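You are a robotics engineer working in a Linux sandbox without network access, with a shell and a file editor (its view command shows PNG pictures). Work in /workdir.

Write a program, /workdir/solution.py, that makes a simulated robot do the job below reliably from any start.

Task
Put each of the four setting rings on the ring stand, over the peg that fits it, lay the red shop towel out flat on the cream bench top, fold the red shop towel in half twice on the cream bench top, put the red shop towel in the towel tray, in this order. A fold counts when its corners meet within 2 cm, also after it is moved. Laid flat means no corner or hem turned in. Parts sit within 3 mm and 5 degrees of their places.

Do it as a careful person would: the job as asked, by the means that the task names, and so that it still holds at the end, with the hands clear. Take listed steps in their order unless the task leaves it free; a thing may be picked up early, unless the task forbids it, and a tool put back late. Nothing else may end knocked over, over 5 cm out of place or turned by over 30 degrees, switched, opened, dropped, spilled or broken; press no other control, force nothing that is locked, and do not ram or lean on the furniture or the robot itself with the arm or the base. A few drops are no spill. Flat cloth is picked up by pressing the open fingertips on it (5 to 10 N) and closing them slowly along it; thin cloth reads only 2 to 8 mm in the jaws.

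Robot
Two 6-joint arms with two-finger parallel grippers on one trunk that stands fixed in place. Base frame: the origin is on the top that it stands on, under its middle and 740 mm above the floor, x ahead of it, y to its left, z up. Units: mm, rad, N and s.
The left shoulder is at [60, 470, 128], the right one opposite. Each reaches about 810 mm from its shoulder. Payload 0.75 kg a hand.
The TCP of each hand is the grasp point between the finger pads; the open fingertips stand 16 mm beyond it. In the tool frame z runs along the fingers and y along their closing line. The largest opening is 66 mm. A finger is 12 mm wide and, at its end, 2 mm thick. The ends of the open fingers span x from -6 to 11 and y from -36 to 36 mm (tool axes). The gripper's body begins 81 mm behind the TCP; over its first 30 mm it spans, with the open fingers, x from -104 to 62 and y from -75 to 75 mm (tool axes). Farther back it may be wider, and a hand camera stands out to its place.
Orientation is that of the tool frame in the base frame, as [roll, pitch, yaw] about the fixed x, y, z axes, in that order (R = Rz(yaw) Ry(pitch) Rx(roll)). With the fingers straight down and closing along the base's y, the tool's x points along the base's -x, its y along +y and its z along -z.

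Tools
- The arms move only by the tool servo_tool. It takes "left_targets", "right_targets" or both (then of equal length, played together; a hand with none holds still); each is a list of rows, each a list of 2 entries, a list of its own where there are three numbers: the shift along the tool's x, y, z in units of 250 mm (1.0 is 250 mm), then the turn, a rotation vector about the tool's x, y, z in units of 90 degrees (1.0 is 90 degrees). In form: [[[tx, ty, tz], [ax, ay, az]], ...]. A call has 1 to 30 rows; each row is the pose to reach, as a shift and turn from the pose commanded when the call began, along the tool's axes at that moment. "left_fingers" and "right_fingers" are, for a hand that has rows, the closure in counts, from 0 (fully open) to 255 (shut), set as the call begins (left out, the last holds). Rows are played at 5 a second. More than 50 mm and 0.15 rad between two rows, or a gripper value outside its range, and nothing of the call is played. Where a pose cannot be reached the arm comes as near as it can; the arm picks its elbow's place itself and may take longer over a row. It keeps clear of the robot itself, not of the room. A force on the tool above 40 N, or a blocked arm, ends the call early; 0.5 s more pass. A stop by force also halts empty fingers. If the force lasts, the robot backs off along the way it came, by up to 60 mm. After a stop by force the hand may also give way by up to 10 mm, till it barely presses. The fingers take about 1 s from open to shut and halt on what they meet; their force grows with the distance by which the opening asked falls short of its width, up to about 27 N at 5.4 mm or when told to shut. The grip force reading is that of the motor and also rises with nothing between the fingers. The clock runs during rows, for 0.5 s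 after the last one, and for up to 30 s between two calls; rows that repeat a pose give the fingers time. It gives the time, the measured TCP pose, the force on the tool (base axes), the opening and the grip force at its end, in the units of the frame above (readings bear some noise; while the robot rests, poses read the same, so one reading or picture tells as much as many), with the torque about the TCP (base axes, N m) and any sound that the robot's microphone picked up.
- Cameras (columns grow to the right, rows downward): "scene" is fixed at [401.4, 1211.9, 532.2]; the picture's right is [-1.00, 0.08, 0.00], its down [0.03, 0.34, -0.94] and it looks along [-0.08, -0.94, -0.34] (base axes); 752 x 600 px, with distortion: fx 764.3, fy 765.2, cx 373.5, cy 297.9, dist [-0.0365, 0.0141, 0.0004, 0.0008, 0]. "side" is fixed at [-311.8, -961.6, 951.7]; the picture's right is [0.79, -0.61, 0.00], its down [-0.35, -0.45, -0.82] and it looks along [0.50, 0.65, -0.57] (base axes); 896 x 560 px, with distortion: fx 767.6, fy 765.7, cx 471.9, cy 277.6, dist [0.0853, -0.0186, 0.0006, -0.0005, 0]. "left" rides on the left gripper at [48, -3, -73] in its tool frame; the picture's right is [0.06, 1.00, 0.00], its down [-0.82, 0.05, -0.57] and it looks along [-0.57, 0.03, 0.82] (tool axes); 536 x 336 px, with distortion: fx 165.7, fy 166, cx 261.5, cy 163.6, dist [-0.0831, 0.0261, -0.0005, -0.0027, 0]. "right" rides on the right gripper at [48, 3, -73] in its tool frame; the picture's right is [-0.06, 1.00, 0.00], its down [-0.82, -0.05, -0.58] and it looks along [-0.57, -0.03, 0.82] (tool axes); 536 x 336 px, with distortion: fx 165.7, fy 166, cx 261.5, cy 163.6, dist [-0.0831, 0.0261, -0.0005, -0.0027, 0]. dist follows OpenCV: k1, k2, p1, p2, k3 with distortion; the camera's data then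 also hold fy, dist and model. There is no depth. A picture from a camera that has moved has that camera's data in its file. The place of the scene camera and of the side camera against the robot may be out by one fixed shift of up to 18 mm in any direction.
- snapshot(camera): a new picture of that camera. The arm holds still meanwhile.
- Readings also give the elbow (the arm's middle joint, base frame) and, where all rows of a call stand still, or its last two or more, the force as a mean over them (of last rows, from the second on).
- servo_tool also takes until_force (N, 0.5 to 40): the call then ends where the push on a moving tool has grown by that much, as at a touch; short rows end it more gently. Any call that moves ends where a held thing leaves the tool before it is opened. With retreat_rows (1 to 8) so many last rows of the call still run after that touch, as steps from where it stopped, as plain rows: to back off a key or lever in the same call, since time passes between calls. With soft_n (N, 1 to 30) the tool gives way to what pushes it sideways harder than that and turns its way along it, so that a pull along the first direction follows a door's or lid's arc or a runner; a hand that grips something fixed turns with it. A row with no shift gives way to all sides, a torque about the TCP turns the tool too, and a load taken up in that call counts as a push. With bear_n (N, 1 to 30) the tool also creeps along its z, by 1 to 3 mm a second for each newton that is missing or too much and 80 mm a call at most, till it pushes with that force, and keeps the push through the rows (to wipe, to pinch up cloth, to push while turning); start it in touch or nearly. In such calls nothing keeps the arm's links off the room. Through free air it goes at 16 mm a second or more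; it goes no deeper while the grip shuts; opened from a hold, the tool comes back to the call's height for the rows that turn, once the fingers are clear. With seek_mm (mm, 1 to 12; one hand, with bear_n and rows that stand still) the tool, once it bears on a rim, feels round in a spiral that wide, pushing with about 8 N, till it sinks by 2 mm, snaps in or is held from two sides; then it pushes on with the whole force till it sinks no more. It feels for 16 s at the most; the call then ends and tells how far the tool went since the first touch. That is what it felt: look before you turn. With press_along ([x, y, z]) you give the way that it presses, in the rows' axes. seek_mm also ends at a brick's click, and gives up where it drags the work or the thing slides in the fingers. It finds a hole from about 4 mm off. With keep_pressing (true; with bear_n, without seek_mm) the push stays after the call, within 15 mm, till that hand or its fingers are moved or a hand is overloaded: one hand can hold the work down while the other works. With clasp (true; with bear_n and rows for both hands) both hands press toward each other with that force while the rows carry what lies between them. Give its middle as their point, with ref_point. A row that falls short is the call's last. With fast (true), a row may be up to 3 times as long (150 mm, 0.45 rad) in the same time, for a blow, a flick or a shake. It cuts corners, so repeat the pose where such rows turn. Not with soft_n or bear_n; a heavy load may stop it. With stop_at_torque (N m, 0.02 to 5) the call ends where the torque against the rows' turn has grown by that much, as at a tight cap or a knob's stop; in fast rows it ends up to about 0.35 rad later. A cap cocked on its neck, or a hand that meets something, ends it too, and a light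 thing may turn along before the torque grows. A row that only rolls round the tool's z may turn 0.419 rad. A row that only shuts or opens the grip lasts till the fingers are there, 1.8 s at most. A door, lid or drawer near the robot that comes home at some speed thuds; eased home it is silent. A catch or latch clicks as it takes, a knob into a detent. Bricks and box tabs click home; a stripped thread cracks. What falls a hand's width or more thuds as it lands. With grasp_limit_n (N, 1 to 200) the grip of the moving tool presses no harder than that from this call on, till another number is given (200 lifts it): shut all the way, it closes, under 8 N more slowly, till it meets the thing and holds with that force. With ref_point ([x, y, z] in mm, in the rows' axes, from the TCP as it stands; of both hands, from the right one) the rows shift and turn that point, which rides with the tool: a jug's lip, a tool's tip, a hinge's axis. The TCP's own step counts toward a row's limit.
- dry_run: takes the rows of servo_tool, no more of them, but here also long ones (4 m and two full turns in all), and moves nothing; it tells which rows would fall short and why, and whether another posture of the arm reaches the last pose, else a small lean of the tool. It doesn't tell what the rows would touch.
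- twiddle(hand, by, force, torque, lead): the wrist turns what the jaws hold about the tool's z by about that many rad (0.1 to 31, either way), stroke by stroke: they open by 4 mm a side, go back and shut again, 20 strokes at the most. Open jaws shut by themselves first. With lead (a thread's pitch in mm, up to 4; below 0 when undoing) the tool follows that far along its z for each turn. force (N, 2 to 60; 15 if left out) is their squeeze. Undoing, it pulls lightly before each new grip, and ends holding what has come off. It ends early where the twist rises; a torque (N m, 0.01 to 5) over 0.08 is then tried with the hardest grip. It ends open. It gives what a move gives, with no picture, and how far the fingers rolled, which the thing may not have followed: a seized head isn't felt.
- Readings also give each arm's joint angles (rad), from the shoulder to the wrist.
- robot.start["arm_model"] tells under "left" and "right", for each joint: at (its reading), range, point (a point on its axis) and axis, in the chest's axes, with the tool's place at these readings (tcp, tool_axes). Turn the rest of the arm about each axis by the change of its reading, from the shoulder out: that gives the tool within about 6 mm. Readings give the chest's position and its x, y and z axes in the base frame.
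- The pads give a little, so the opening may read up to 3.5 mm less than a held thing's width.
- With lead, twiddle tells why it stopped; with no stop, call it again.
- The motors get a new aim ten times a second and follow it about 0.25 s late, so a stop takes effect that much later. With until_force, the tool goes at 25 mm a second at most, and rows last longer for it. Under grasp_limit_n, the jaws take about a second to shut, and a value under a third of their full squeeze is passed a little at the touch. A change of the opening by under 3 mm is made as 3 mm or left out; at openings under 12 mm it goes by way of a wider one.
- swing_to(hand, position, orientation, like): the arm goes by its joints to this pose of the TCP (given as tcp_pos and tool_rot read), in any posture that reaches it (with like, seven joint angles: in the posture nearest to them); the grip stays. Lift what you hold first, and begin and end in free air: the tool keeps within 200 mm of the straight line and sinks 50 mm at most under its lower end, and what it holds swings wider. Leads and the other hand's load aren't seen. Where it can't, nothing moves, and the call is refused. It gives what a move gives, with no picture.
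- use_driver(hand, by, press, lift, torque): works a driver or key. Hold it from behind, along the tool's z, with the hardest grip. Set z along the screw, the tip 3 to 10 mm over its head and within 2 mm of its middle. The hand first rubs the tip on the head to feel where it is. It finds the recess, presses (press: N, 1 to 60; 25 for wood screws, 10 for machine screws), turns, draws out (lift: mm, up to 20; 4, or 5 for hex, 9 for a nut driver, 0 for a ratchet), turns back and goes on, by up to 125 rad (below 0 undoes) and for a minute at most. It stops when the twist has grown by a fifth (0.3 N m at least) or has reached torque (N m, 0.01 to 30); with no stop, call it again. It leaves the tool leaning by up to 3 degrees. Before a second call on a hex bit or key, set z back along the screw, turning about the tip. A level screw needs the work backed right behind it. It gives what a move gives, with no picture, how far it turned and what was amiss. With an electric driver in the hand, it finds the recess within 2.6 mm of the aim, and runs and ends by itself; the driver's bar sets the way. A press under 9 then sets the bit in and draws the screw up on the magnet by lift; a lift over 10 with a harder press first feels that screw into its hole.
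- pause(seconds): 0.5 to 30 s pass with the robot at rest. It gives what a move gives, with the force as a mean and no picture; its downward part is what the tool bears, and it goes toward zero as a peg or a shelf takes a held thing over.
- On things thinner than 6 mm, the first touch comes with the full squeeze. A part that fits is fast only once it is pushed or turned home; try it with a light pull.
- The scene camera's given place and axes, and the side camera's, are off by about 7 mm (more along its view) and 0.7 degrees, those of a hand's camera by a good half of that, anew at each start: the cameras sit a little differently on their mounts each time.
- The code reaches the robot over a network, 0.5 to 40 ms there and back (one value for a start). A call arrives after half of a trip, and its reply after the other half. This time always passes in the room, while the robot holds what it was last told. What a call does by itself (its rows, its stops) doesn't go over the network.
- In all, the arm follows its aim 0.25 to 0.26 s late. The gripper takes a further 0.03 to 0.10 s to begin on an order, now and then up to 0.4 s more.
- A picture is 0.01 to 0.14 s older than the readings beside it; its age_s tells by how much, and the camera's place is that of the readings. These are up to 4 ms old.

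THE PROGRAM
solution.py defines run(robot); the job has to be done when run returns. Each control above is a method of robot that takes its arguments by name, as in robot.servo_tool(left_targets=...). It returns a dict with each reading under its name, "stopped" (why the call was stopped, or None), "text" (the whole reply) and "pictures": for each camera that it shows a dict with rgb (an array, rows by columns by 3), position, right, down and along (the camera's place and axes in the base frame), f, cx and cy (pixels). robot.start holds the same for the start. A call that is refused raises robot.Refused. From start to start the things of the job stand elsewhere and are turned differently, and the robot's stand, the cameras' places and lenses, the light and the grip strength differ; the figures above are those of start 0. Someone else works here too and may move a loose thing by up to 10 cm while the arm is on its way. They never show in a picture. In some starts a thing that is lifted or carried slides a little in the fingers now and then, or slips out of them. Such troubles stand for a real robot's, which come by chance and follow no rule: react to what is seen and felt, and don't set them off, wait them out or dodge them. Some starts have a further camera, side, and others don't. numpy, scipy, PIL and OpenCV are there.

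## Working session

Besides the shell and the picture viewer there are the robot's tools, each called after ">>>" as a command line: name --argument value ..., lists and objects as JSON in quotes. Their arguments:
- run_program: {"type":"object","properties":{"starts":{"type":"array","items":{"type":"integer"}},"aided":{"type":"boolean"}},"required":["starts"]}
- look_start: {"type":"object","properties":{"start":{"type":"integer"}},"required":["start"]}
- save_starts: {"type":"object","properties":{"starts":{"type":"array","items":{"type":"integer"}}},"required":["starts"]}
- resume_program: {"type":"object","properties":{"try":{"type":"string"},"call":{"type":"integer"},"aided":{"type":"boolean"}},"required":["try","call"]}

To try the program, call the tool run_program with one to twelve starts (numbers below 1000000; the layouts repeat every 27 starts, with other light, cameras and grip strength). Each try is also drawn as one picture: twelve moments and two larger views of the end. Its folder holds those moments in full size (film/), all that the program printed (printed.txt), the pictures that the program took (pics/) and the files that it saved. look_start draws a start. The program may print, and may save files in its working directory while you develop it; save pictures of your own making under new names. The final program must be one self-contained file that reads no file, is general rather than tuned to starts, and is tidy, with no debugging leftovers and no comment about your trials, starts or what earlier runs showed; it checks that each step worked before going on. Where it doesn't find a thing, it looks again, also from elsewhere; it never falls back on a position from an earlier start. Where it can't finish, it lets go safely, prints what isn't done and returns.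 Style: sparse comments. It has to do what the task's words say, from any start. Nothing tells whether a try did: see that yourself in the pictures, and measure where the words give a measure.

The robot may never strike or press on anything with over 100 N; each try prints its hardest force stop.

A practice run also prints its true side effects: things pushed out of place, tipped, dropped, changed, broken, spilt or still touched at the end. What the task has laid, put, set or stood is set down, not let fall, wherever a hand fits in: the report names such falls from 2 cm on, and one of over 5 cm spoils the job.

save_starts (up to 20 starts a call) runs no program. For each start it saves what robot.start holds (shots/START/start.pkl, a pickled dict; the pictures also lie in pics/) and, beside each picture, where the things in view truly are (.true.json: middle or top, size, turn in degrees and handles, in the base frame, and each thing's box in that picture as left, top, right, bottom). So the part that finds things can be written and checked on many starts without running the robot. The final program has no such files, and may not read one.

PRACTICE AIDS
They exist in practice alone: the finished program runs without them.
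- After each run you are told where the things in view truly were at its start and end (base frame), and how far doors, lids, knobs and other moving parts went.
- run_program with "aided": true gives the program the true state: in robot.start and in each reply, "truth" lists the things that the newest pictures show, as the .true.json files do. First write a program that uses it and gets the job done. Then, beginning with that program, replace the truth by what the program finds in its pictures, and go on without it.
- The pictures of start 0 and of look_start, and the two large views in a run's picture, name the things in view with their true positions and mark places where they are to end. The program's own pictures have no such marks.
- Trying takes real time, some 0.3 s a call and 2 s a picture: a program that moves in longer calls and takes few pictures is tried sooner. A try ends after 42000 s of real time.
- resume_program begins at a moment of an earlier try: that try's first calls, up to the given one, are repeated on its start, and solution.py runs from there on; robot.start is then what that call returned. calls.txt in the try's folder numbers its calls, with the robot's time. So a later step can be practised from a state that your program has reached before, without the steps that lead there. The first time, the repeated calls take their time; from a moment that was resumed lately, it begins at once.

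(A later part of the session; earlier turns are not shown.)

```bash
cd /workdir && cat dev/dbg.py dev/x_t1.py dev/xlib.py dev/go.sh dev/build.py dev/trace.py dev/batch.py dev/pinches.py dev/see.sh dev/off.py; cat src/b_calib.py
```

```text
import sys, os, pickle, time, cv2, numpy as np
np.set_printoptions(precision=2,suppress=True,linewidth=220)
STATE={'robot':None,'n':0,'truth':None,'t':0,'views':0}
def _f(a):
    if isinstance(a,(float,np.floating)): return '%.2f'%a
    return str(a)
def dbg(*a):
    with open('log.txt','a') as f: print('[%d %.0fs]'%(STATE['n'],STATE['t']),*[_f(x) for x in a],file=f)
def truth(name=None):
    T=STATE.setdefault('things',{})
    return T if name is None else T.get(name)
def _note(r):
    if 'time' in r: STATE['t']=r['time']
    for t in r.get('truth') or []:
        STATE.setdefault('things',{})[t['name']+('_top' if 'top' in t else '')]=t
class Spy:
    def __init__(s,robot): s.r=robot; s.start=robot.start; s.Refused=robot.Refused; _note(robot.start); STATE['robot']=s
    def __getattr__(s,n):
        def f(**k):
            r=getattr(s.r,n)(**k); STATE['n']+=1; _note(r); STATE['last']=r; _text(n,r); return r
        return f
def dbg_view(v):
    v.call=STATE['n']; v.truth=dict(truth())
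    d=dict(call=v.call,hand=v.arm.name,q=v.q,T=v.T,tool=v.tool,K=v.K,dist=v.dist,width=v.width,truth=v.truth,t=STATE['t'],png=cv2.imencode('.png',v.rgb[...,::-1])[1])
    with open('views.pkl','ab') as f: pickle.dump(d,f)
def save(name,obj): pickle.dump(obj,open(name+'.pkl','wb'))
def show(name,img):
    img=np.asarray(img)
    if img.dtype!=np.uint8: img=np.clip(img*255,0,255).astype(np.uint8)
    cv2.imwrite('%04d_%s.png'%(STATE['n'],name),img[...,::-1] if img.ndim==3 else img)
def snap(*cams):
    for c in cams: STATE['robot'].snapshot(camera=c)
def checkpoint(rig,**extra):
    d=dict(arms={h:dict(a.__dict__) for h,a in rig.arms.items()},n=STATE['n'],things=STATE.get('things'),extra=extra)
    save('ck_%d'%STATE['n'],d); save('ck_last',d); dbg('checkpoint',STATE['n'],time.strftime('%H:%M:%S'))
def restore(robot,Rig,Arm,path):
    import glob
    d=pickle.load(open('/workdir/runs/'+path+'.pkl','rb'))
    STATE['things']=d['things'] or {}
    robot=Spy(robot); STATE['n']=d['n']
    rig=Rig.__new__(Rig); rig.robot=robot; rig.stopped=None; rig.arms={}
    for h,x in d['arms'].items(): a=Arm.__new__(Arm); a.__dict__.update(x); rig.arms[h]=a
    return rig,d['extra']
def towel():
    t=truth('red shop towel'); return {k:t[k] for k in t if k not in('name','box')}
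def corners():
    t=truth('red shop towel'); return np.array(t['own_corners']) if t else np.zeros((4,3))
def dbg_shape(s,tone):
    if STATE.get('robot') is None: return
    C=corners(); t=truth('red shop towel') or {}
    dbg('shape area %.2f'%s.area,'len',[int(x.length) for x in s.sides],'bow',[int(x.bow) for x in s.sides],'corners',s.corners.round().astype(int).tolist(),'| true',C.astype(int).tolist(),t.get('lies_open'),t.get('top_z'))
    im=np.clip(np.exp(tone[...,:1]+np.stack([tone[...,1]*2-tone[...,2],-tone[...,1]-tone[...,2],tone[...,2]*2-tone[...,1]],-1)/3)*190,0,255).astype(np.uint8)
    im=np.ascontiguousarray(im); px=lambda p: tuple(np.round((np.array(p)[1::-1]-s.grid.low[::-1])/s.grid.cell).astype(int).tolist())
    for c in s.corners: cv2.circle(im,px(c),3,(0,0,255),1)
    for c in C: cv2.circle(im,px(c),2,(0,255,0),-1)
    j,i=px(s.centre); im=cv2.copyMakeBorder(im,170,170,170,170,0)[i:i+340,j:j+340]
    show('shape',im[::-1,::-1])
def dbg_pinch(what,rig,poses):
    for h,T in poses.items():
        a=rig.arms[h]; tip=lambda T:T[:3,3]+16*T[:3,2]; d=tip(a.true)-tip(T)
        dbg(' ',what,h,'at',tip(T)[:2].round(),'err',d.round(1),'closing %.1f'%(d@T[:3,1]),'lean %.2f'%np.arccos(-T[2,2]),'F',a.force[2],'w',a.width)
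def dbg_keep(t,what):
    checkpoint(t.rig,world=t.world.__dict__,place=t.place,what=what)
def dbg_snap(what):
    r=STATE['robot'].snapshot(camera='scene'); p=r['pictures']['scene']
    show(what,np.ascontiguousarray(p['rgb'][30:430,176:576])); dbg('  '+what,corners().astype(int).tolist())
def VARIANT():
    return int(os.getcwd().split('start')[-1])

def _text(n,r):
    import re
    L=[l for l in r.get('text','').splitlines() if l.strip() and not re.match(r'(time|left_\w+|right_\w+|chest \w+|left_joint angles|right_joint angles|left_mean force|right_mean force|truth)\b',l)]
    if L and n!='snapshot':
        with open('text.txt','a') as f: print('[%d]'%STATE['n'],n,' | '.join(L)[:500],file=f)

def dbg_stray(a,options):
    if 'bear_n' not in options and a.strayed(): dbg('STRAYED',a.name,((a.q-a.command)*1000).round(),'q',a.q,'F',a.force)
def stage(T,what,shape):
    C=corners(); D=norm(C[:,None]-C[None]); D2=norm(C[:,None,:2]-C[None,:,:2])
    dbg('STAGE',what,C.astype(int).tolist(),'nearest',np.sort(D,1)[:,1].round(),'max3 %.0f max2 %.0f'%(D.max(),D2.max()),'open',truth('red shop towel').get('lies_open')); dbg_keep(T,what)
def cloth(rig,world,rings,shape=None):
    place=np.array([280.0,max(35,world.tray[1]+321.5)])
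    T=Towel(rig,world,place)
    if shape is None:
        rings.move_aside(np.array([270,place[1],0]),np.array([280,235])); dbg('ASIDE',world.stand,truth('ring stand'))
        checkpoint(rig,world=world.__dict__,home=rings.home)
    try:
        shape=T.spread(shape or T.search()); stage(T,'flat',shape)
        shape=T.first_fold(shape); stage(T,'fold1',shape)
        shape=T.second_fold(shape); stage(T,'fold2',shape)
        shape=T.stow(shape); stage(T,'tray',shape)
    except Trouble as t: dbg('FAILED',t); T.let_go(); return
    world.heap=None
    dbg('BACK',rings.put_back(),world.stand-rings.home,world.seated); T.park(HANDS)
def run(robot):
    import traceback
    try: run0(robot)
    except Exception: dbg('CRASH',traceback.format_exc()); print('crash')
def run0(robot):
    if 'RUN' in globals():
        rig,x=resume(robot,RUN); world=World(rig.arms); world.__dict__.update(x['world']); rings=Rings(rig,world)
    else:
        robot=Spy(robot); rig=Rig(robot); dbg(time.strftime('%H:%M:%S'))
        views=survey(rig); dbg('cal',calibrate(rig.arms,views))
        world=World(rig.arms); dbg(world.read(views))
        rings=Rings(rig,world); rings.seat_all(); dbg('RINGS',world.seated)
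        checkpoint(rig,world=world.__dict__)
    cloth(rig,world,rings)
def resume(robot,path):
    return restore(robot,Rig,Arm,path)
#!/bin/bash
cd /workdir/dev; cat xlib.py $1 > /tmp/x.py; python3 build.py /tmp/x.py; cd /tmp; python3 -c "import sys; sys.path.insert(0,'/workdir'); import solution"
import sys,glob,re
final='--final' in sys.argv
extra=[a for a in sys.argv[1:] if not a.startswith('--')]
src=''.join(open(f).read() for f in sorted(glob.glob('/workdir/src/[a-y]_*.py')))
if final:
    src=''.join(l for l in src.splitlines(True) if '#DBG' not in l)
    src=src.rstrip()+'\n'
else:
    src=src.replace('import itertools\n',"import sys; sys.path.insert(0,'/workdir/dev')\nfrom dbg import *\nimport itertools\n",1)
    open('/workdir/dev/sol.py','w').write(src)
    for e in extra: src+='\n'+open(e).read()
open('/workdir/solution.py','w').write(src)
import sys,re,glob,numpy as np
run=sys.argv[1]
for s in sys.argv[2:]:
    print('==',s); C=None; out=''
    for l in open('/workdir/runs/%s_start%s/log.txt'%(run,s)):
        n=re.match(r'\[(\d+)',l); n=n.group(1) if n else ''
        if 'shape area' in l:
            m=re.search(r'true (\[\[.*\]\]) (\S+)',l); C=np.array(eval(m.group(1))); last=(n,m.group(2))
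            out+=' <%s %s>'%last
        elif ' shut ' in l:
            m=re.search(r'shut (\w)\w+ at \[\s*(\S+)\s+(\S+?)\s*\].* w (\S+)',l); p=np.array([float(m.group(2)),float(m.group(3))])
            d=np.linalg.norm(C[:,:2]-p,axis=1); o=np.argsort(d)
            out+=' %s:%s w%.1f'%(m.group(1).upper(),','.join('c%d@%d'%(k,d[k]) for k in o if d[k]<85) or '-',float(m.group(4)))
        elif 'stretch' in l:
            m=re.search(r'stretch \S+ (\S+) (\S+)',l); out+=' s%d>%d'%(float(m.group(1)),float(m.group(2)))
        elif 'TROUBLE' in l and C is not None: out+=' !'+l.split('TROUBLE')[1].strip()[:40]
        elif '] spread' in l: print(out); out='  #'
        elif 'STAGE' in l or 'FAILED' in l or 'CRASH' in l: print(out); out=''; print(l.strip()[:170])
    print(out)
"""batch.py RUN regex cols width : one row of pictures per start"""
import sys,glob,re,cv2,numpy as np
run,pat,cols,w=sys.argv[1],sys.argv[2],int(sys.argv[3]),int(sys.argv[4]); sel=sys.argv[5:]
rows=[]
for d in sorted(glob.glob('/workdir/runs/%s_start*'%run),key=lambda d:int(d.split('start')[-1])):
    s=d.split('start')[-1]
    if sel and s not in sel: continue
    F=[f for f in sorted(glob.glob(d+'/[0-9]*.png')) if re.search(pat,f.split('/')[-1])]
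    ims=[]
    for f in F:
        im=cv2.resize(cv2.imread(f),(w,w),interpolation=cv2.INTER_AREA); cv2.putText(im,s+':'+f.split('/')[-1][:4].lstrip('0'),(2,12),0,0.42,(0,0,0),3); cv2.putText(im,s+':'+f.split('/')[-1][:4].lstrip('0'),(2,12),0,0.42,(0,255,255),1); ims.append(im)
    while len(ims)%cols or not ims: ims.append(np.zeros((w,w,3),np.uint8))
    rows+=[np.hstack(ims[i:i+cols]) for i in range(0,len(ims),cols)]
cv2.imwrite('/tmp/m.png',np.vstack(rows)); print(len(rows),'rows')
import sys,re,glob,numpy as np
rows=[]
for d in sorted(glob.glob('/workdir/runs/%s_start*'%sys.argv[1])):
    P={}; L=open(d+'/log.txt').read().splitlines()
    for k,l in enumerate(L):
        m=re.search(r'\[(\d+) .*(pressed|shut) (left|right) at \[(.*?)\] err \[(.*?)\] closing (\S+) lean (\S+) F (\S+) w (\S+)',l)
        if not m: continue
        n,w,h,at,err,cl,lean,F,wd=m.groups(); err=np.array(err.split(),float)
        if w=='pressed': P[h]=(err,float(F))
        else:
            pair=any(' shut ' in x for x in (L[k-1],L[k+1] if k+1<len(L) else ''))
            rows.append((float(wd),'%s:%s %s %s at %-12s lean %s  press z %5.1f xy %4.1f F %5.1f | shut z %5.1f cl %5s F %5s w %s'%(d.split('start')[-1],n,h[0],'2' if pair else '1',at,lean,P[h][0][2],np.hypot(*P[h][0][:2]),P[h][1],err[2],cl,F,wd),pair,float(lean),P[h][0][2],P[h][1]))
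rows.sort(key=lambda r:r[0])
for r in rows[:int(sys.argv[2])]: print(r[1])
A=np.array([(r[0],*r[2:]) for r in rows])
for pair in (0,1):
    for lo,hi in ((0,.05),(.05,.25),(.25,1)):
        s=(A[:,1]==pair)&(A[:,2]>=lo)&(A[:,2]<hi); print('pair',pair,'lean',lo,hi,s.sum(),'miss',(A[s,0]<1).sum())
g=A[:,0]>=1; print('good z',np.percentile(A[g,3],[10,50,90]),'F',np.percentile(A[g,4],[10,50,90]))
#!/bin/bash
# see.sh run cols width [cams]
cd /workdir/runs/$1; cut -c1-220 log.txt | grep -v '^left_\|^chest' | tail -${N:-40}; rm -f /tmp/m.png
python3 /workdir/dev/mont.py /tmp/m.png $2 $3 $(ls [0-9]*.png 2>/dev/null) $(ls pics/*.png | grep -v '/000_' | grep -E "${4:-scene|side}")
from sol import *
import json
from mont import mont
class FakeArm:
    def __init__(s,n): s.name=n
def load_views(run,calls=None,recal=True):
    run='/workdir/runs/'+run if not run.startswith('/') else run
    out=[]; f=open(run+'/views.pkl','rb'); arms=None
    if os.path.exists(run+'/calib.pkl') and recal:
        c=pickle.load(open(run+'/calib.pkl','rb')); arms={}
        for h,d in c['arms'].items(): a=Arm.__new__(Arm); a.__dict__.update(d); arms[h]=a
        qs={k:q for k,h,q in c['q']}
    import glob
    files={h:sorted([x for x in glob.glob(run+'/pics/*_%s.png'%h) if not os.path.basename(x).startswith('000_')],key=lambda x:int(os.path.basename(x).split('_')[0])) for h in HANDS}
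    while True:
        try: d=pickle.load(f)
        except EOFError: break
        name=files[d['hand']].pop(0) if files[d['hand']] else None
        if calls is not None and d['call'] not in calls: continue
        v=View.__new__(View); im=cv2.imdecode(d['png'],1) if 'png' in d else cv2.imread(name)
        if im is None: continue
        v.rgb=np.ascontiguousarray(im[...,::-1]); v.K=d['K']; v.dist=d['dist']; v.T=d['T']; v.tool=d['tool']; v.q=d['q']; v.width=d['width']; v.bench=None; v.call=d['call']; v.truth=d['truth']
        v.arm=arms[d['hand']] if arms else FakeArm(d['hand'])
        if arms and v.call in qs: v.q=qs[v.call]; v.place()
        out.append(v)
    return out
def crop(v,p,half=40,k=6,lines=(),img=None):
    u=np.round(v.project(p)).astype(int); im=cv2.copyMakeBorder(v.rgb[...,::-1] if img is None else img,400,400,400,400,0)
    u=np.clip(u,-200,700)
    o=cv2.resize(im[u[1]-half+400:u[1]+half+400,u[0]-half+400:u[0]+half+400],None,fx=k,fy=k,interpolation=cv2.INTER_CUBIC)
    for P in lines:
        for x in (v.project(P)-u+half+0.5)*k-0.5:
            if np.abs(x).max()<5000: cv2.circle(o,(int(round(x[0])),int(round(x[1]))),1,(0,255,0),-1)
    return o
def circ(c,r,z,n=24): return at(np.array(c)[:2]+r*way(np.arange(n)*2*np.pi/n),z)
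# ---------------------------------------------------------------- self-calibration

# TCP (y as for the left arm), heading, lean and the way of the lean
SURVEY = [((330, 500, 270), 0.0, 0.0, 0.0), ((490, 440, 250), -0.1, 0.2, -0.1),
          ((470, 200, 260), 0.0, 0.25, -0.5), ((400, 60, 220), 0.2, 0.35, -0.9),
          ((300, 40, 240), -1.0, 0.2, -1.0), ((260, 150, 300), -1.1, -0.15, -1.1),
          ((230, 120, 170), -2.3, 0.0, 0.0), ((330, 130, 150), -0.6, 0.35, -2.0),
          ((340, 200, 190), 1.0, 0.2, 0.8), ((250, 260, 280), 0.0, -0.1, 0.0)]


def speckle(view, grid):
    """The bench's fine pattern as seen from above, and where it is seen."""
    tone = view.tones(1.2)
    light = tone[..., 0]
    slope = np.hypot(cv2.Sobel(light, cv2.CV_32F, 1, 0), cv2.Sobel(light, cv2.CV_32F, 0, 1)) / 8
    bare = (norm(tone[..., 1:]) < 0.09) & (light > -0.75) & (slope < 0.022) & (view.rgb.max(2) < 252)
    points = grid.points()
    layers = np.dstack([blur(np.log(view.rgb.mean(2) + 5), 0.6), grow(bare, -2)]).astype(np.float32)
    top = view.sample(layers, points)
    seen = ((top[..., 1] > 0.99) & (view.grain(points) < 4)).astype(np.float32)

    def mean(image, sigma):
        return blur(image * seen, sigma) / (blur(seen, sigma) + 1e-6)

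    band = (mean(top[..., 0], 1.0) - mean(top[..., 0], 3.5)) * seen
    return np.clip(band / (np.sqrt(mean(band * band, 7)) + 1e-3), -2.5, 2.5), seen


def match_speckle(first, second, search, half=16, stride=18):
    """Raster indices of patches of one top view and of their matches in another."""
    (a, seen_a), (b, seen_b) = first, second
    shared = cv2.blur(seen_a * seen_b, (2 * half + 1,) * 2)
    r = half + search
    found = []
    for i, j in np.argwhere(shared[r:-r:stride, r:-r:stride] > 0.65) * stride + r:
        patch = a[i - half:i + half + 1, j - half:j + half + 1]
        score = cv2.matchTemplate(b[i - r:i + r + 1, j - r:j + r + 1], patch, cv2.TM_CCORR) / patch.size
        _, best, _, (x, y) = cv2.minMaxLoc(score)
        if best < 0.3 or not (0 < x < 2 * search and 0 < y < 2 * search):
            continue
        dy, dx = [0.5 * (p - n) / (p - 2 * best + n - 1e-9)
                  for p, n in (score[[y - 1, y + 1], x], score[y, [x - 1, x + 1]])]
        score[max(0, y - 3):y + 4, max(0, x - 3):x + 4] = 0
        if score.max() < 0.8 * best:
            found.append([[i, j], [i + y + dy - search, j + x + dx - search]])
    return np.array(found).reshape(-1, 2, 2)


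def calibrate(arms, views):
    """Fit joint offsets and camera mounts so that all views agree on the bench's pattern."""
    grid = Grid((0, -680), (740, 680), 2.0)
    spread = np.tile([0.04] * 6 + [6.0] * 3 + [0.005] * 3, 2)

    def adopt(x):
        for arm, p in zip(arms.values(), (x * spread).reshape(2, 12)):
            arm.offset, arm.mount_error = p[:6], pose(p[6:9], rot(p[9:]))
        for view in views:
            view.place()

    def misfit(x):
        adopt(x)
        T = np.array([view.T for view in views])
        A, B = T[pairs[:, 0]], T[pairs[:, 1]]
        d = np.einsum("nij,nj->ni", A[:, :3, :3], rays[:, 0])
        p = A[:, :3, 3] - d * (A[:, 2, 3] / d[:, 2])[:, None]
        c = np.einsum("nji,nj->ni", B[:, :3, :3], p - B[:, :3, 3])
        return (c[:, :2] / c[:, 2:] - rays[:, 1, :2]) * views[0].K[0, 0]

    x = np.zeros(24)
    adopt(x)
    for search, scales in ((28, (12, 5, 2)), (14, (4, 1.5)), (4, (1.0, 0.6))):
        tops = [speckle(view, grid) for view in views]
        pairs, rays = [], []
        for i, j in itertools.combinations(range(len(views)), 2):
            for ends in at(grid.place(match_speckle(tops[i], tops[j], search)), 0):
                c = np.array([carry(invert(views[k].T), p) for k, p in zip((i, j), ends)])
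                pairs.append((i, j))
                rays.append(c / c[:, 2:])
        if len(pairs) < 40:
            return False
        pairs, rays = np.array(pairs), np.array(rays)
        for scale in scales:
            for _ in range(2):
                weight = 1 / np.hypot(scale, norm(misfit(x)))[:, None]
                x = least_squares(lambda p: np.r_[(misfit(p) * weight).ravel(), 2 * p], x, max_nfev=3).x
        error = norm(misfit(x))
        dbg('calib', search, len(error), 'median', np.median(error), 'good', np.mean(error < 1.2))  #DBG
    across = np.array([views[i].arm is not views[j].arm for i, j in pairs])
    dbg('across', np.sum(across & (error < 1.2)), (x * spread).reshape(2, 12) * ([1000] * 6 + [1] * 3 + [1000] * 3))  #DBG
    return np.sum(error < 1.2) > 200 and np.sum(across & (error < 1.2)) > 25


def survey(rig, rise=0.0):
    """Pictures of the whole bench from both hands, one arm at a time."""
    views = []
    rig.travel({h: arm.rest for h, arm in rig.arms.items()}, floor=200)
    for hand, arm in rig.arms.items():
        side = np.sign(arm.shoulder[1])
        mounts, taken = [], []
        for (x, y, z), heading, lean, toward in SURVEY:
            goal = pose([x, side * y, z + rise], attitude(side * heading, lean, side * toward))
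            rig.travel({hand: goal}, rest=0)
            rig.pause()
            taken.append(rig.look(hand))
            mounts.append(invert(arm.reading) @ arm.tool(taken[-1].q))
        rig.travel({hand: arm.rest}, rest=0)
        # the mount as given, freed from the readings' noise
        drift = pose(np.median([T[:3, 3] for T in mounts], 0), rot(np.median([turn_of(T[:3, :3]) for T in mounts], 0)))
        arm.mount_given = drift @ arm.mount_given
        for view in taken:
            view.q = arm.joints(arm.tool(view.q) @ invert(drift))
            view.place()
        views += taken
    return views
```

```bash
cd /workdir && for s in 18 22; do echo == $s; sed -n '/STAGE flat/,$p' runs/039_start$s/log.txt | grep -v creep | cut -c1-260; done; ls runs/039_start18 | tail -30; sed -n 305,320p src/c_scene.py; sed -n 1,62p src/d_rings.py
```

```text
== 18
[394 616s] STAGE flat [[112, 185, 4], [108, -117, 1], [421, -122, 1], [421, 191, 1]] nearest [302. 302. 313. 309.] max3 439 max2 439 open 0.98
[394 616s] checkpoint 394 01:22:16
[405 631s]   pressed left at [262. 174.] err [ 1.4 -0.7  1.5] closing 1.4 lean 0.00 F 10.81 w 44.00
[405 631s]   pressed right at [ 259. -103.] err [1.9 5.2 1.7] closing -1.8 lean 0.00 F 9.72 w 44.00
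[406 638s]   shut left at [262. 174.] err [ 1.4 -1.4  1.4] closing 1.4 lean 0.00 F 9.77 w 3.00
[406 638s]   shut right at [ 259. -103.] err [2.4 5.8 1.6] closing -2.4 lean 0.00 F 9.57 w 2.20
[408 640s]   hoist 0.01 [0. 0.]
[416 656s] shape area 0.52 len [155, 312, 154, 304] bow [2, 6, 1, 3] corners [[225, 187], [231, -125], [385, -118], [381, 187]] | true [[227, 187, 5], [235, -129, 3], [238, -127, 1], [234, 189, 1]] 0.51 16.00
[416 656s] STAGE fold1 [[227, 187, 5], [235, -129, 3], [238, -127, 1], [234, 189, 1]] nearest [8. 4. 4. 8.] max3 318 max2 318 open 0.51
[416 656s] checkpoint 416 01:23:28
[427 672s]   pressed left at [364.  35.] err [ 1.5 -2.9  1.9] closing -3.0 lean 0.10 F 11.91 w 49.60
[427 672s]   pressed right at [236.  32.] err [3.1 6.6 3.5] closing -6.6 lean 0.20 F 8.30 w 50.00
[428 679s]   shut left at [364.  35.] err [ 2.2 -2.1  1.9] closing -2.1 lean 0.10 F 11.36 w 4.10
[428 679s]   shut right at [236.  32.] err [4.9 7.7 3.1] closing -7.6 lean 0.20 F 11.64 w 3.00
[438 698s] shape area 0.27 len [148, 162, 144, 165] bow [4, 3, 4, 17] corners [[219, -93], [382, -96], [395, 47], [230, 55]] | true [[231, 53, 2], [237, 47, 1], [259, 70, 4], [277, 76, 15]] 0.28 32.00
[438 698s] STAGE fold2 [[231, 53, 2], [237, 47, 1], [259, 70, 4], [277, 76, 15]] nearest [ 9.  9. 22. 22.] max3 53 max2 51 open 0.28
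[438 698s] checkpoint 438 01:25:04
[445 712s]   pressed right at [302. -91.] err [0.5 1.  2.6] closing 1.3 lean 0.12 F 8.08 w 42.90
[446 715s]   shut right at [302. -91.] err [2.3 2.7 3.6] closing 3.1 lean 0.12 F 9.63 w 6.70
[454 734s] shape area 0.27 len [142, 160, 156, 153] bow [11, 2, 3, 13] corners [[238, -405], [398, -416], [393, -260], [239, -263]] | true [[230, -276, 6], [244, -273, 5], [257, -249, 7], [259, -248, 11]] 0.29 32.00
[456 736s] shape area 0.27 len [142, 160, 157, 150] bow [12, 2, 3, 13] corners [[238, -406], [398, -417], [390, -260], [239, -263]] | true [[230, -276, 6], [244, -273, 5], [257, -249, 7], [259, -248, 11]] 0.29 32.00
[458 737s] shape area 0.27 len [142, 162, 159, 151] bow [13, 2, 4, 13] corners [[238, -406], [400, -418], [390, -260], [239, -263]] | true [[230, -276, 6], [244, -273, 5], [257, -249, 7], [259, -248, 11]] 0.29 32.00
[458 737s] STAGE tray [[230, -276, 6], [244, -273, 5], [257, -249, 7], [259, -248, 11]] nearest [14. 14.  5.  5.] max3 41 max2 40 open 0.29
[458 737s] checkpoint 458 01:26:13
[461 743s] check stand [572.79 352.62   0.44] 0.88 [(np.float64(0.0), np.float64(1.0)), (np.float64(0.0), np.float64(1.0)), (np.float64(0.0), np.float64(1.0)), (np.float64(0.0), np.float64(1.0))]
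[461 743s] BACK True [-0.17  0.08  0.  ] {0, 1, 2, 3}
== 22
[332 515s] STAGE flat [[110, 183, 6], [115, -116, 6], [422, -113, 5], [414, 198, 1]] nearest [299. 299. 307. 304.] max3 434 max2 434 open 0.96
[332 515s] checkpoint 332 01:20:47
[343 530s]   pressed left at [261. 177.] err [ 1.4 -0.8  2.6] closing 1.4 lean 0.00 F 11.30 w 43.90
[343 530s]   pressed right at [ 263. -101.] err [2.3 2.6 1.5] closing -2.3 lean 0.00 F 10.31 w 43.90
[344 537s]   shut left at [261. 177.] err [ 1.6 -0.8  2.5] closing 1.6 lean 0.00 F 10.14 w 4.50
[344 537s]   shut right at [ 263. -101.] err [2.  2.7 1.5] closing -2.0 lean 0.00 F 11.09 w 3.20
[346 539s]   hoist -0.01 [0. 0.]
[354 555s] shape area 0.52 len [156, 308, 152, 304] bow [5, 6, 2, 3] corners [[225, 189], [225, -119], [378, -117], [382, 188]] | true [[227, 190, 7], [231, -122, 9], [234, -121, 1], [239, 193, 5]] 0.50 17.00
[354 555s] STAGE fold1 [[227, 190, 7], [231, -122, 9], [234, -121, 1], [239, 193, 5]] nearest [13.  9.  9. 13.] max3 315 max2 315 open 0.50
[354 555s] checkpoint 354 01:21:55
[365 571s]   pressed left at [361.  36.] err [ 1.2 -2.7  3. ] closing -2.7 lean 0.10 F 10.86 w 49.00
[365 571s]   pressed right at [234.  37.] err [2.9 8.4 3.5] closing -8.4 lean 0.20 F 7.74 w 50.30
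[366 574s]   shut left at [361.  36.] err [ 1.1 -5.4  2.7] closing -5.4 lean 0.10 F 11.47 w 4.00
[366 574s]   shut right at [234.  37.] err [3.5 9.5 3.4] closing -9.5 lean 0.20 F 12.80 w 10.00
[376 593s] shape area 0.26 len [145, 163, 140, 160] bow [5, 13, 3, 1] corners [[368, 45], [205, 30], [218, -110], [378, -100]] | true [[209, 30, 8], [222, 35, 1], [226, 45, 4], [231, 43, 14]] 0.27 27.00
[376 593s] STAGE fold2 [[209, 30, 8], [222, 35, 1], [226, 45, 4], [231, 43, 14]] nearest [16. 11. 11. 11.] max3 26 max2 26 open 0.27
[376 593s] checkpoint 376 01:23:20
[383 608s]   pressed right at [299. -97.] err [ 0.5 -0.1  2.6] closing 0.2 lean 0.12 F 9.04 w 41.90
[384 610s]   shut right at [299. -97.] err [-0.4 -0.4  2.6] closing -0.0 lean 0.12 F 10.22 w 10.90
[392 630s] shape area 0.28 len [103, 198, 109, 238] bow [16, 32, 1, 9] corners [[305, -211], [247, -400], [357, -409], [402, -175]] | true [[268, -263, 12], [259, -264, 5], [383, -186, 17], [384, -167, 45]] 0.26 56.00
[394 631s] shape area 0.27 len [79, 217, 109, 236] bow [16, 39, 1, 8] corners [[322, -196], [247, -400], [357, -409], [399, -176]] | true [[268, -263, 12], [259, -264, 5], [383, -186, 17], [384, -167, 45]] 0.26 56.00
[396 632s] shape area 0.27 len [80, 219, 108, 242] bow [12, 39, 0, 9] corners [[322, -196], [247, -402], [356, -409], [398, -171]] | true [[268, -263, 12], [259, -264, 5], [383, -186, 17], [384, -167, 45]] 0.26 56.00
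[396 632s] STAGE tray [[268, -263, 12], [259, -264, 5], [383, -186, 17], [384, -167, 45]] nearest [11. 11. 34. 34.] max3 163 max2 158 open 0.26
[396 632s] checkpoint 396 01:24:14
[399 638s] check stand [525.55 296.66   6.24] 0.90 [(np.float64(0.0), np.float64(1.0)), (np.float64(0.0), np.float64(1.0)), (np.float64(0.0), np.float64(1.0)), (np.float64(0.0), np.float64(1.0))]
[399 638s] BACK True [-0.13 -0.37 -0.  ] {0, 1, 2, 3}
0330_shape.png
0342_hang1.png
0345_shape.png
0357_hang2.png
0364_shape.png
0380_hang3.png
0394_shape.png
0416_shape.png
0438_shape.png
0454_shape.png
0456_shape.png
0458_shape.png
calls.txt
ck_266.pkl
ck_361.pkl
ck_388.pkl
ck_394.pkl
ck_416.pkl
ck_438.pkl
ck_458.pkl
ck_last.pkl
film
film.png
log.txt
pics
printed.txt
solution.py
text.txt
views.pkl
        if red.sum() * grid.cell ** 2 > 4000:
            depth = cv2.distanceTransform(red.astype(np.uint8), cv2.DIST_L2, 5) * grid.cell
            every = np.s_[::int(20 / grid.cell), ::int(20 / grid.cell)]
            self.heap = at(grid.xy[every], np.minimum(40 + 2 * depth[every], HEAP_HIGH))[red[every]]

    def name_rings(self, found):
        loose = [i for i in range(4) if i not in self.seated]
        found = found + [(None, np.zeros(4))] * len(loose)
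        best = max(itertools.permutations(range(len(found)), len(loose)),
                   key=lambda order: sum(found[k][1][i] for i, k in zip(loose, order)))
        self.rings = {i: found[k][0] for i, k in zip(loose, best) if found[k][1][i] > 0.2}


# ---------------------------------------------------------------- rings

LEANS = np.radians(np.arange(0, 56, 5))


def look_pose(arm, point, distance, heading=None):
    """The most upright pose that shows a point from that far."""
    outward = arm.outward(point)
    for lean in np.arange(0, 1.2, 0.05):
        R = attitude(outward if heading is None else heading, lean, outward)
        T = pose(point - R[:, 2] * distance, R)
        if arm.reaches(T):
            break
    return T


def look_around(rig, world):
    """Find everything anew."""
    missing = world.read(survey(rig))
    if missing:
        missing = world.read(survey(rig, rise=-40))
    dbg('look_around', missing)  #DBG
    return missing


def ring_grip(top, heading, lean):
    """The pose in which a hand holds a ring whose top face is at `top`."""
    R = attitude(heading, lean)
    beyond = (8.5 - 6 * np.sin(lean)) / np.cos(lean)
    return pose(top - 5 * UP + R[:, 2] * (beyond - TIP), R)


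def ring_points(top, i):
    rim = at(OUTER[i] * compass(12), 0) + top
    return np.vstack([rim, rim - RING_HIGH * UP])


def peg_viewpoint(T, i):
    """From the pose of a seated ring to one that shows its peg behind the held ring."""
    return shifted(T, at(unit(-T[:2, 0]) * (OUTER[i] + 12 - 70 * norm(T[:2, 2])), 62.0))


class Rings:
    def __init__(self, rig, world):
        self.rig, self.world = rig, world
        self.held = self.home = None

    def seat_of(self, i):
        return at(pegs_of(self.world.stand)[i], BASE_HIGH + RING_HIGH)

    def find(self, i):
        """Look where the ring was, then from farther off."""
        rig, world = self.rig, self.world
        if i in world.rings:
            was = world.rings[i]
            arm = min(rig.arms.values(), key=lambda a: a.span(was))
            rig.make_room(arm.name)
            for back, distance in ((15, 110), (100, 170), (-50, 190)):
                aim = was - at(back * way(arm.outward(was)), 0)
                rig.travel({arm.name: look_pose(arm, aim, distance)}, floor=CLEAR, widths={arm.name: OPEN})
                if i in world.read_rings(rig.look(arm.name), was):
                    return
```

```bash
cd /workdir && python3 dev/batch.py 039 shape 8 230 18 22
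```

```text
4 rows
```

View /tmp/m.png

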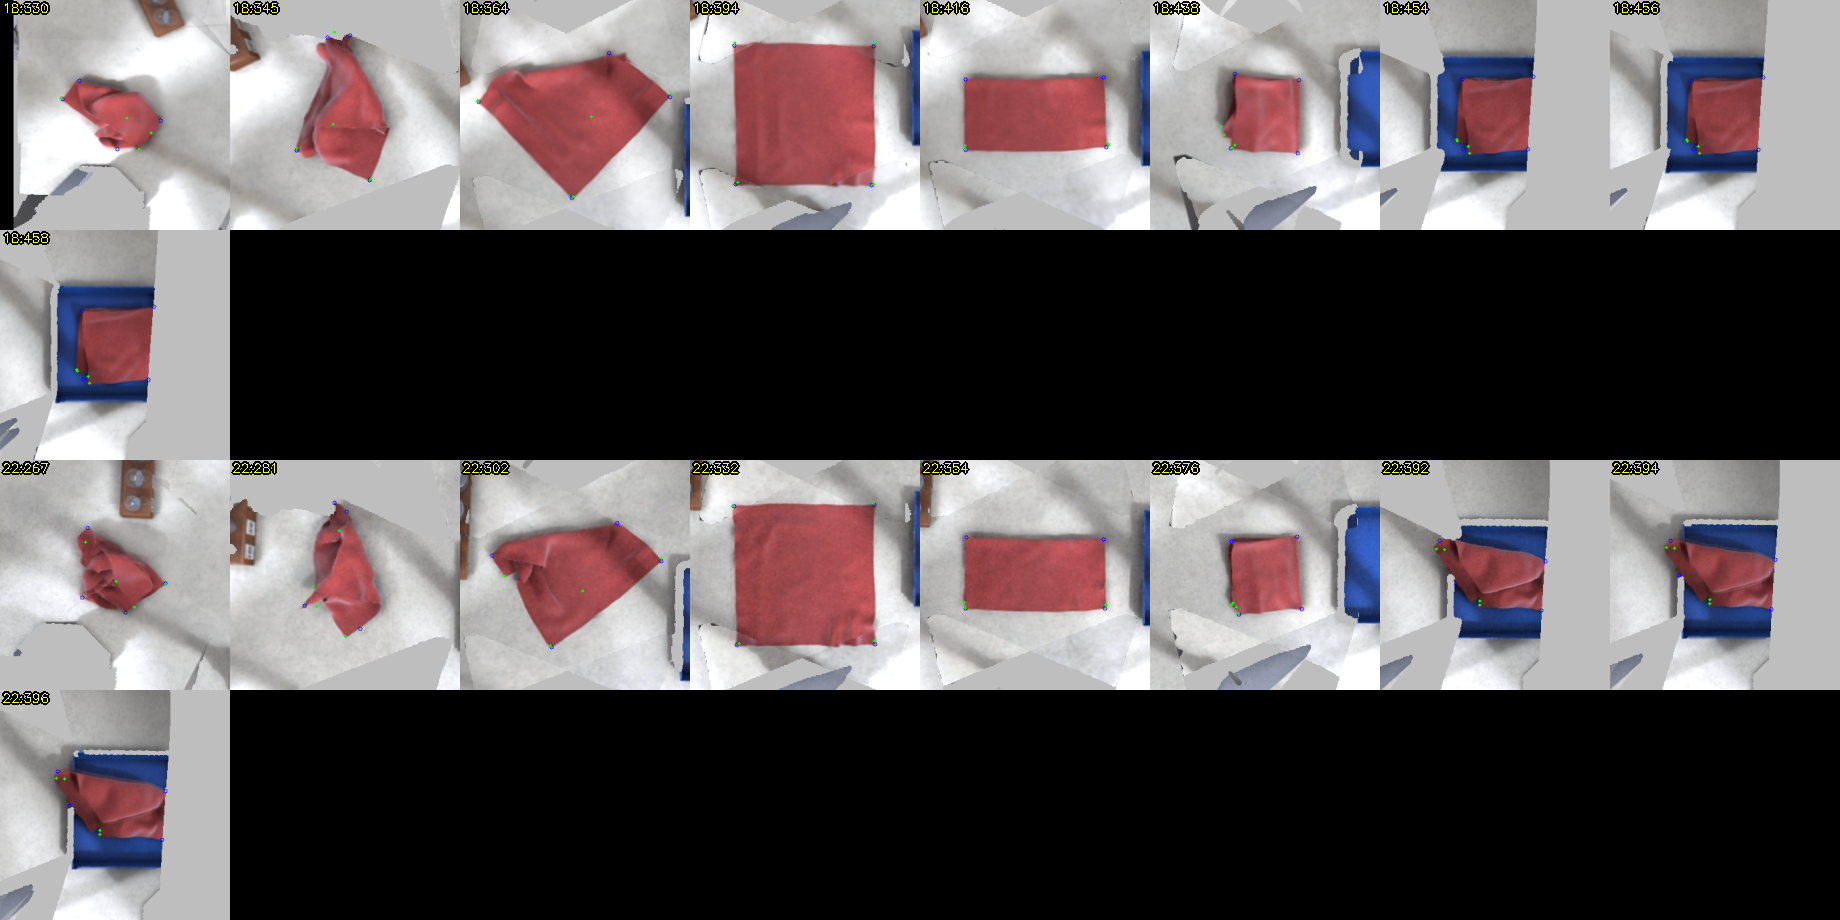

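```bash
cd /workdir && sed -n '/STAGE fold1/,/STAGE fold2/p' runs/039_start22/log.txt | cut -c1-200 | head -20; sed -n '/STAGE flat/,/STAGE fold1/p' runs/039_start18/log.txt | cut -c1-200 | head -16; python3 dev/batch.py 039 shape 12 160 0 1 12 14 2 6 9 15 20 25 3 4 5 7 8 10 11; ls runs | grep 039
```

```text
[354 555s] STAGE fold1 [[227, 190, 7], [231, -122, 9], [234, -121, 1], [239, 193, 5]] nearest [13.  9.  9. 13.] max3 315 max2 315 open 0.50
[354 555s] checkpoint 354 01:21:55
[357 561s]     creep [-0.15 -0.24 -1.42] 0.23 F [ 0.9 -1.4  2.5]
[358 562s]     creep [ 0.01 -0.06  0.16] 0.07 F [ 0.4 -0.3  1.6]
[359 563s]     creep [-0.21  1.45 -0.76] 0.11 F [ 1.5 -1.3  1.5]
[360 564s]     creep [-0.83  1.47 -1.37] 0.53 F [-4.8  5.2  0. ]
[361 566s]     creep [-1.07 -0.39 -2.62] 0.43 F [0.  1.1 2.2]
[362 567s]     creep [0.77 0.77 0.39] 0.29 F [0.  1.5 1.9]
[363 568s]     creep [ 0.38 -1.41 -1.14] 0.32 F [1.  1.6 2.4]
[364 569s]     creep [0.95 2.29 3.09] 0.62 F [-0.6 -5.8  0.2]
[365 571s]   pressed left at [361.  36.] err [ 1.2 -2.7  3. ] closing -2.7 lean 0.10 F 10.86 w 49.00
[365 571s]   pressed right at [234.  37.] err [2.9 8.4 3.5] closing -8.4 lean 0.20 F 7.74 w 50.30
[366 574s]   shut left at [361.  36.] err [ 1.1 -5.4  2.7] closing -5.4 lean 0.10 F 11.47 w 4.00
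[366 574s]   shut right at [234.  37.] err [3.5 9.5 3.4] closing -9.5 lean 0.20 F 12.80 w 10.00
[376 593s] shape area 0.26 len [145, 163, 140, 160] bow [5, 13, 3, 1] corners [[368, 45], [205, 30], [218, -110], [378, -100]] | true [[209, 30, 8], [222, 35, 1], [226, 45, 4], [231, 43, 14]] 0.27 27.
[376 593s] STAGE fold2 [[209, 30, 8], [222, 35, 1], [226, 45, 4], [231, 43, 14]] nearest [16. 11. 11. 11.] max3 26 max2 26 open 0.27
[394 616s] STAGE flat [[112, 185, 4], [108, -117, 1], [421, -122, 1], [421, 191, 1]] nearest [302. 302. 313. 309.] max3 439 max2 439 open 0.98
[394 616s] checkpoint 394 01:22:16
[397 622s]     creep [-0.09  0.16 -0.49] 0.12 F [ 0.7 -0.4  2.3]
[398 623s]     creep [-0.03 -0.22  0.89] 0.19 F [1.  0.1 1.5]
[399 624s]     creep [ 0.56  1.15 -0.49] 0.25 F [-0.2 -1.1  1.1]
[400 625s]     creep [0.98 0.3  0.78] 0.11 F [0.6 0.  1.6]
[401 626s]     creep [-1.46 -0.33 -1.72] 0.38 F [0.3 0.5 1.9]
[402 627s]     creep [1.98 0.41 0.74] 0.24 F [0.5 0.  2. ]
[403 628s]     creep [-0.67 -0.95 -0.36] 0.24 F [1.1 0.8 1.6]
[404 629s]     creep [-0.66  0.84 -0.15] 0.33 F [-2.6 -3.3  1. ]
[405 631s]   pressed left at [262. 174.] err [ 1.4 -0.7  1.5] closing 1.4 lean 0.00 F 10.81 w 44.00
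[405 631s]   pressed right at [ 259. -103.] err [1.9 5.2 1.7] closing -1.8 lean 0.00 F 9.72 w 44.00
[406 638s]   shut left at [262. 174.] err [ 1.4 -1.4  1.4] closing 1.4 lean 0.00 F 9.77 w 3.00
[406 638s]   shut right at [ 259. -103.] err [2.4 5.8 1.6] closing -2.4 lean 0.00 F 9.57 w 2.20
[408 640s]   hoist 0.01 [0. 0.]
[416 656s] shape area 0.52 len [155, 312, 154, 304] bow [2, 6, 1, 3] corners [[225, 187], [231, -125], [385, -118], [381, 187]] | true [[227, 187, 5], [235, -129, 3], [238, -127, 1], [234, 189, 1]] 0.
8 rows
039_start0
039_start1
039_start12
039_start13
039_start14
039_start15
039_start16
039_start18
039_start19
039_start2
039_start22
039_start5
```

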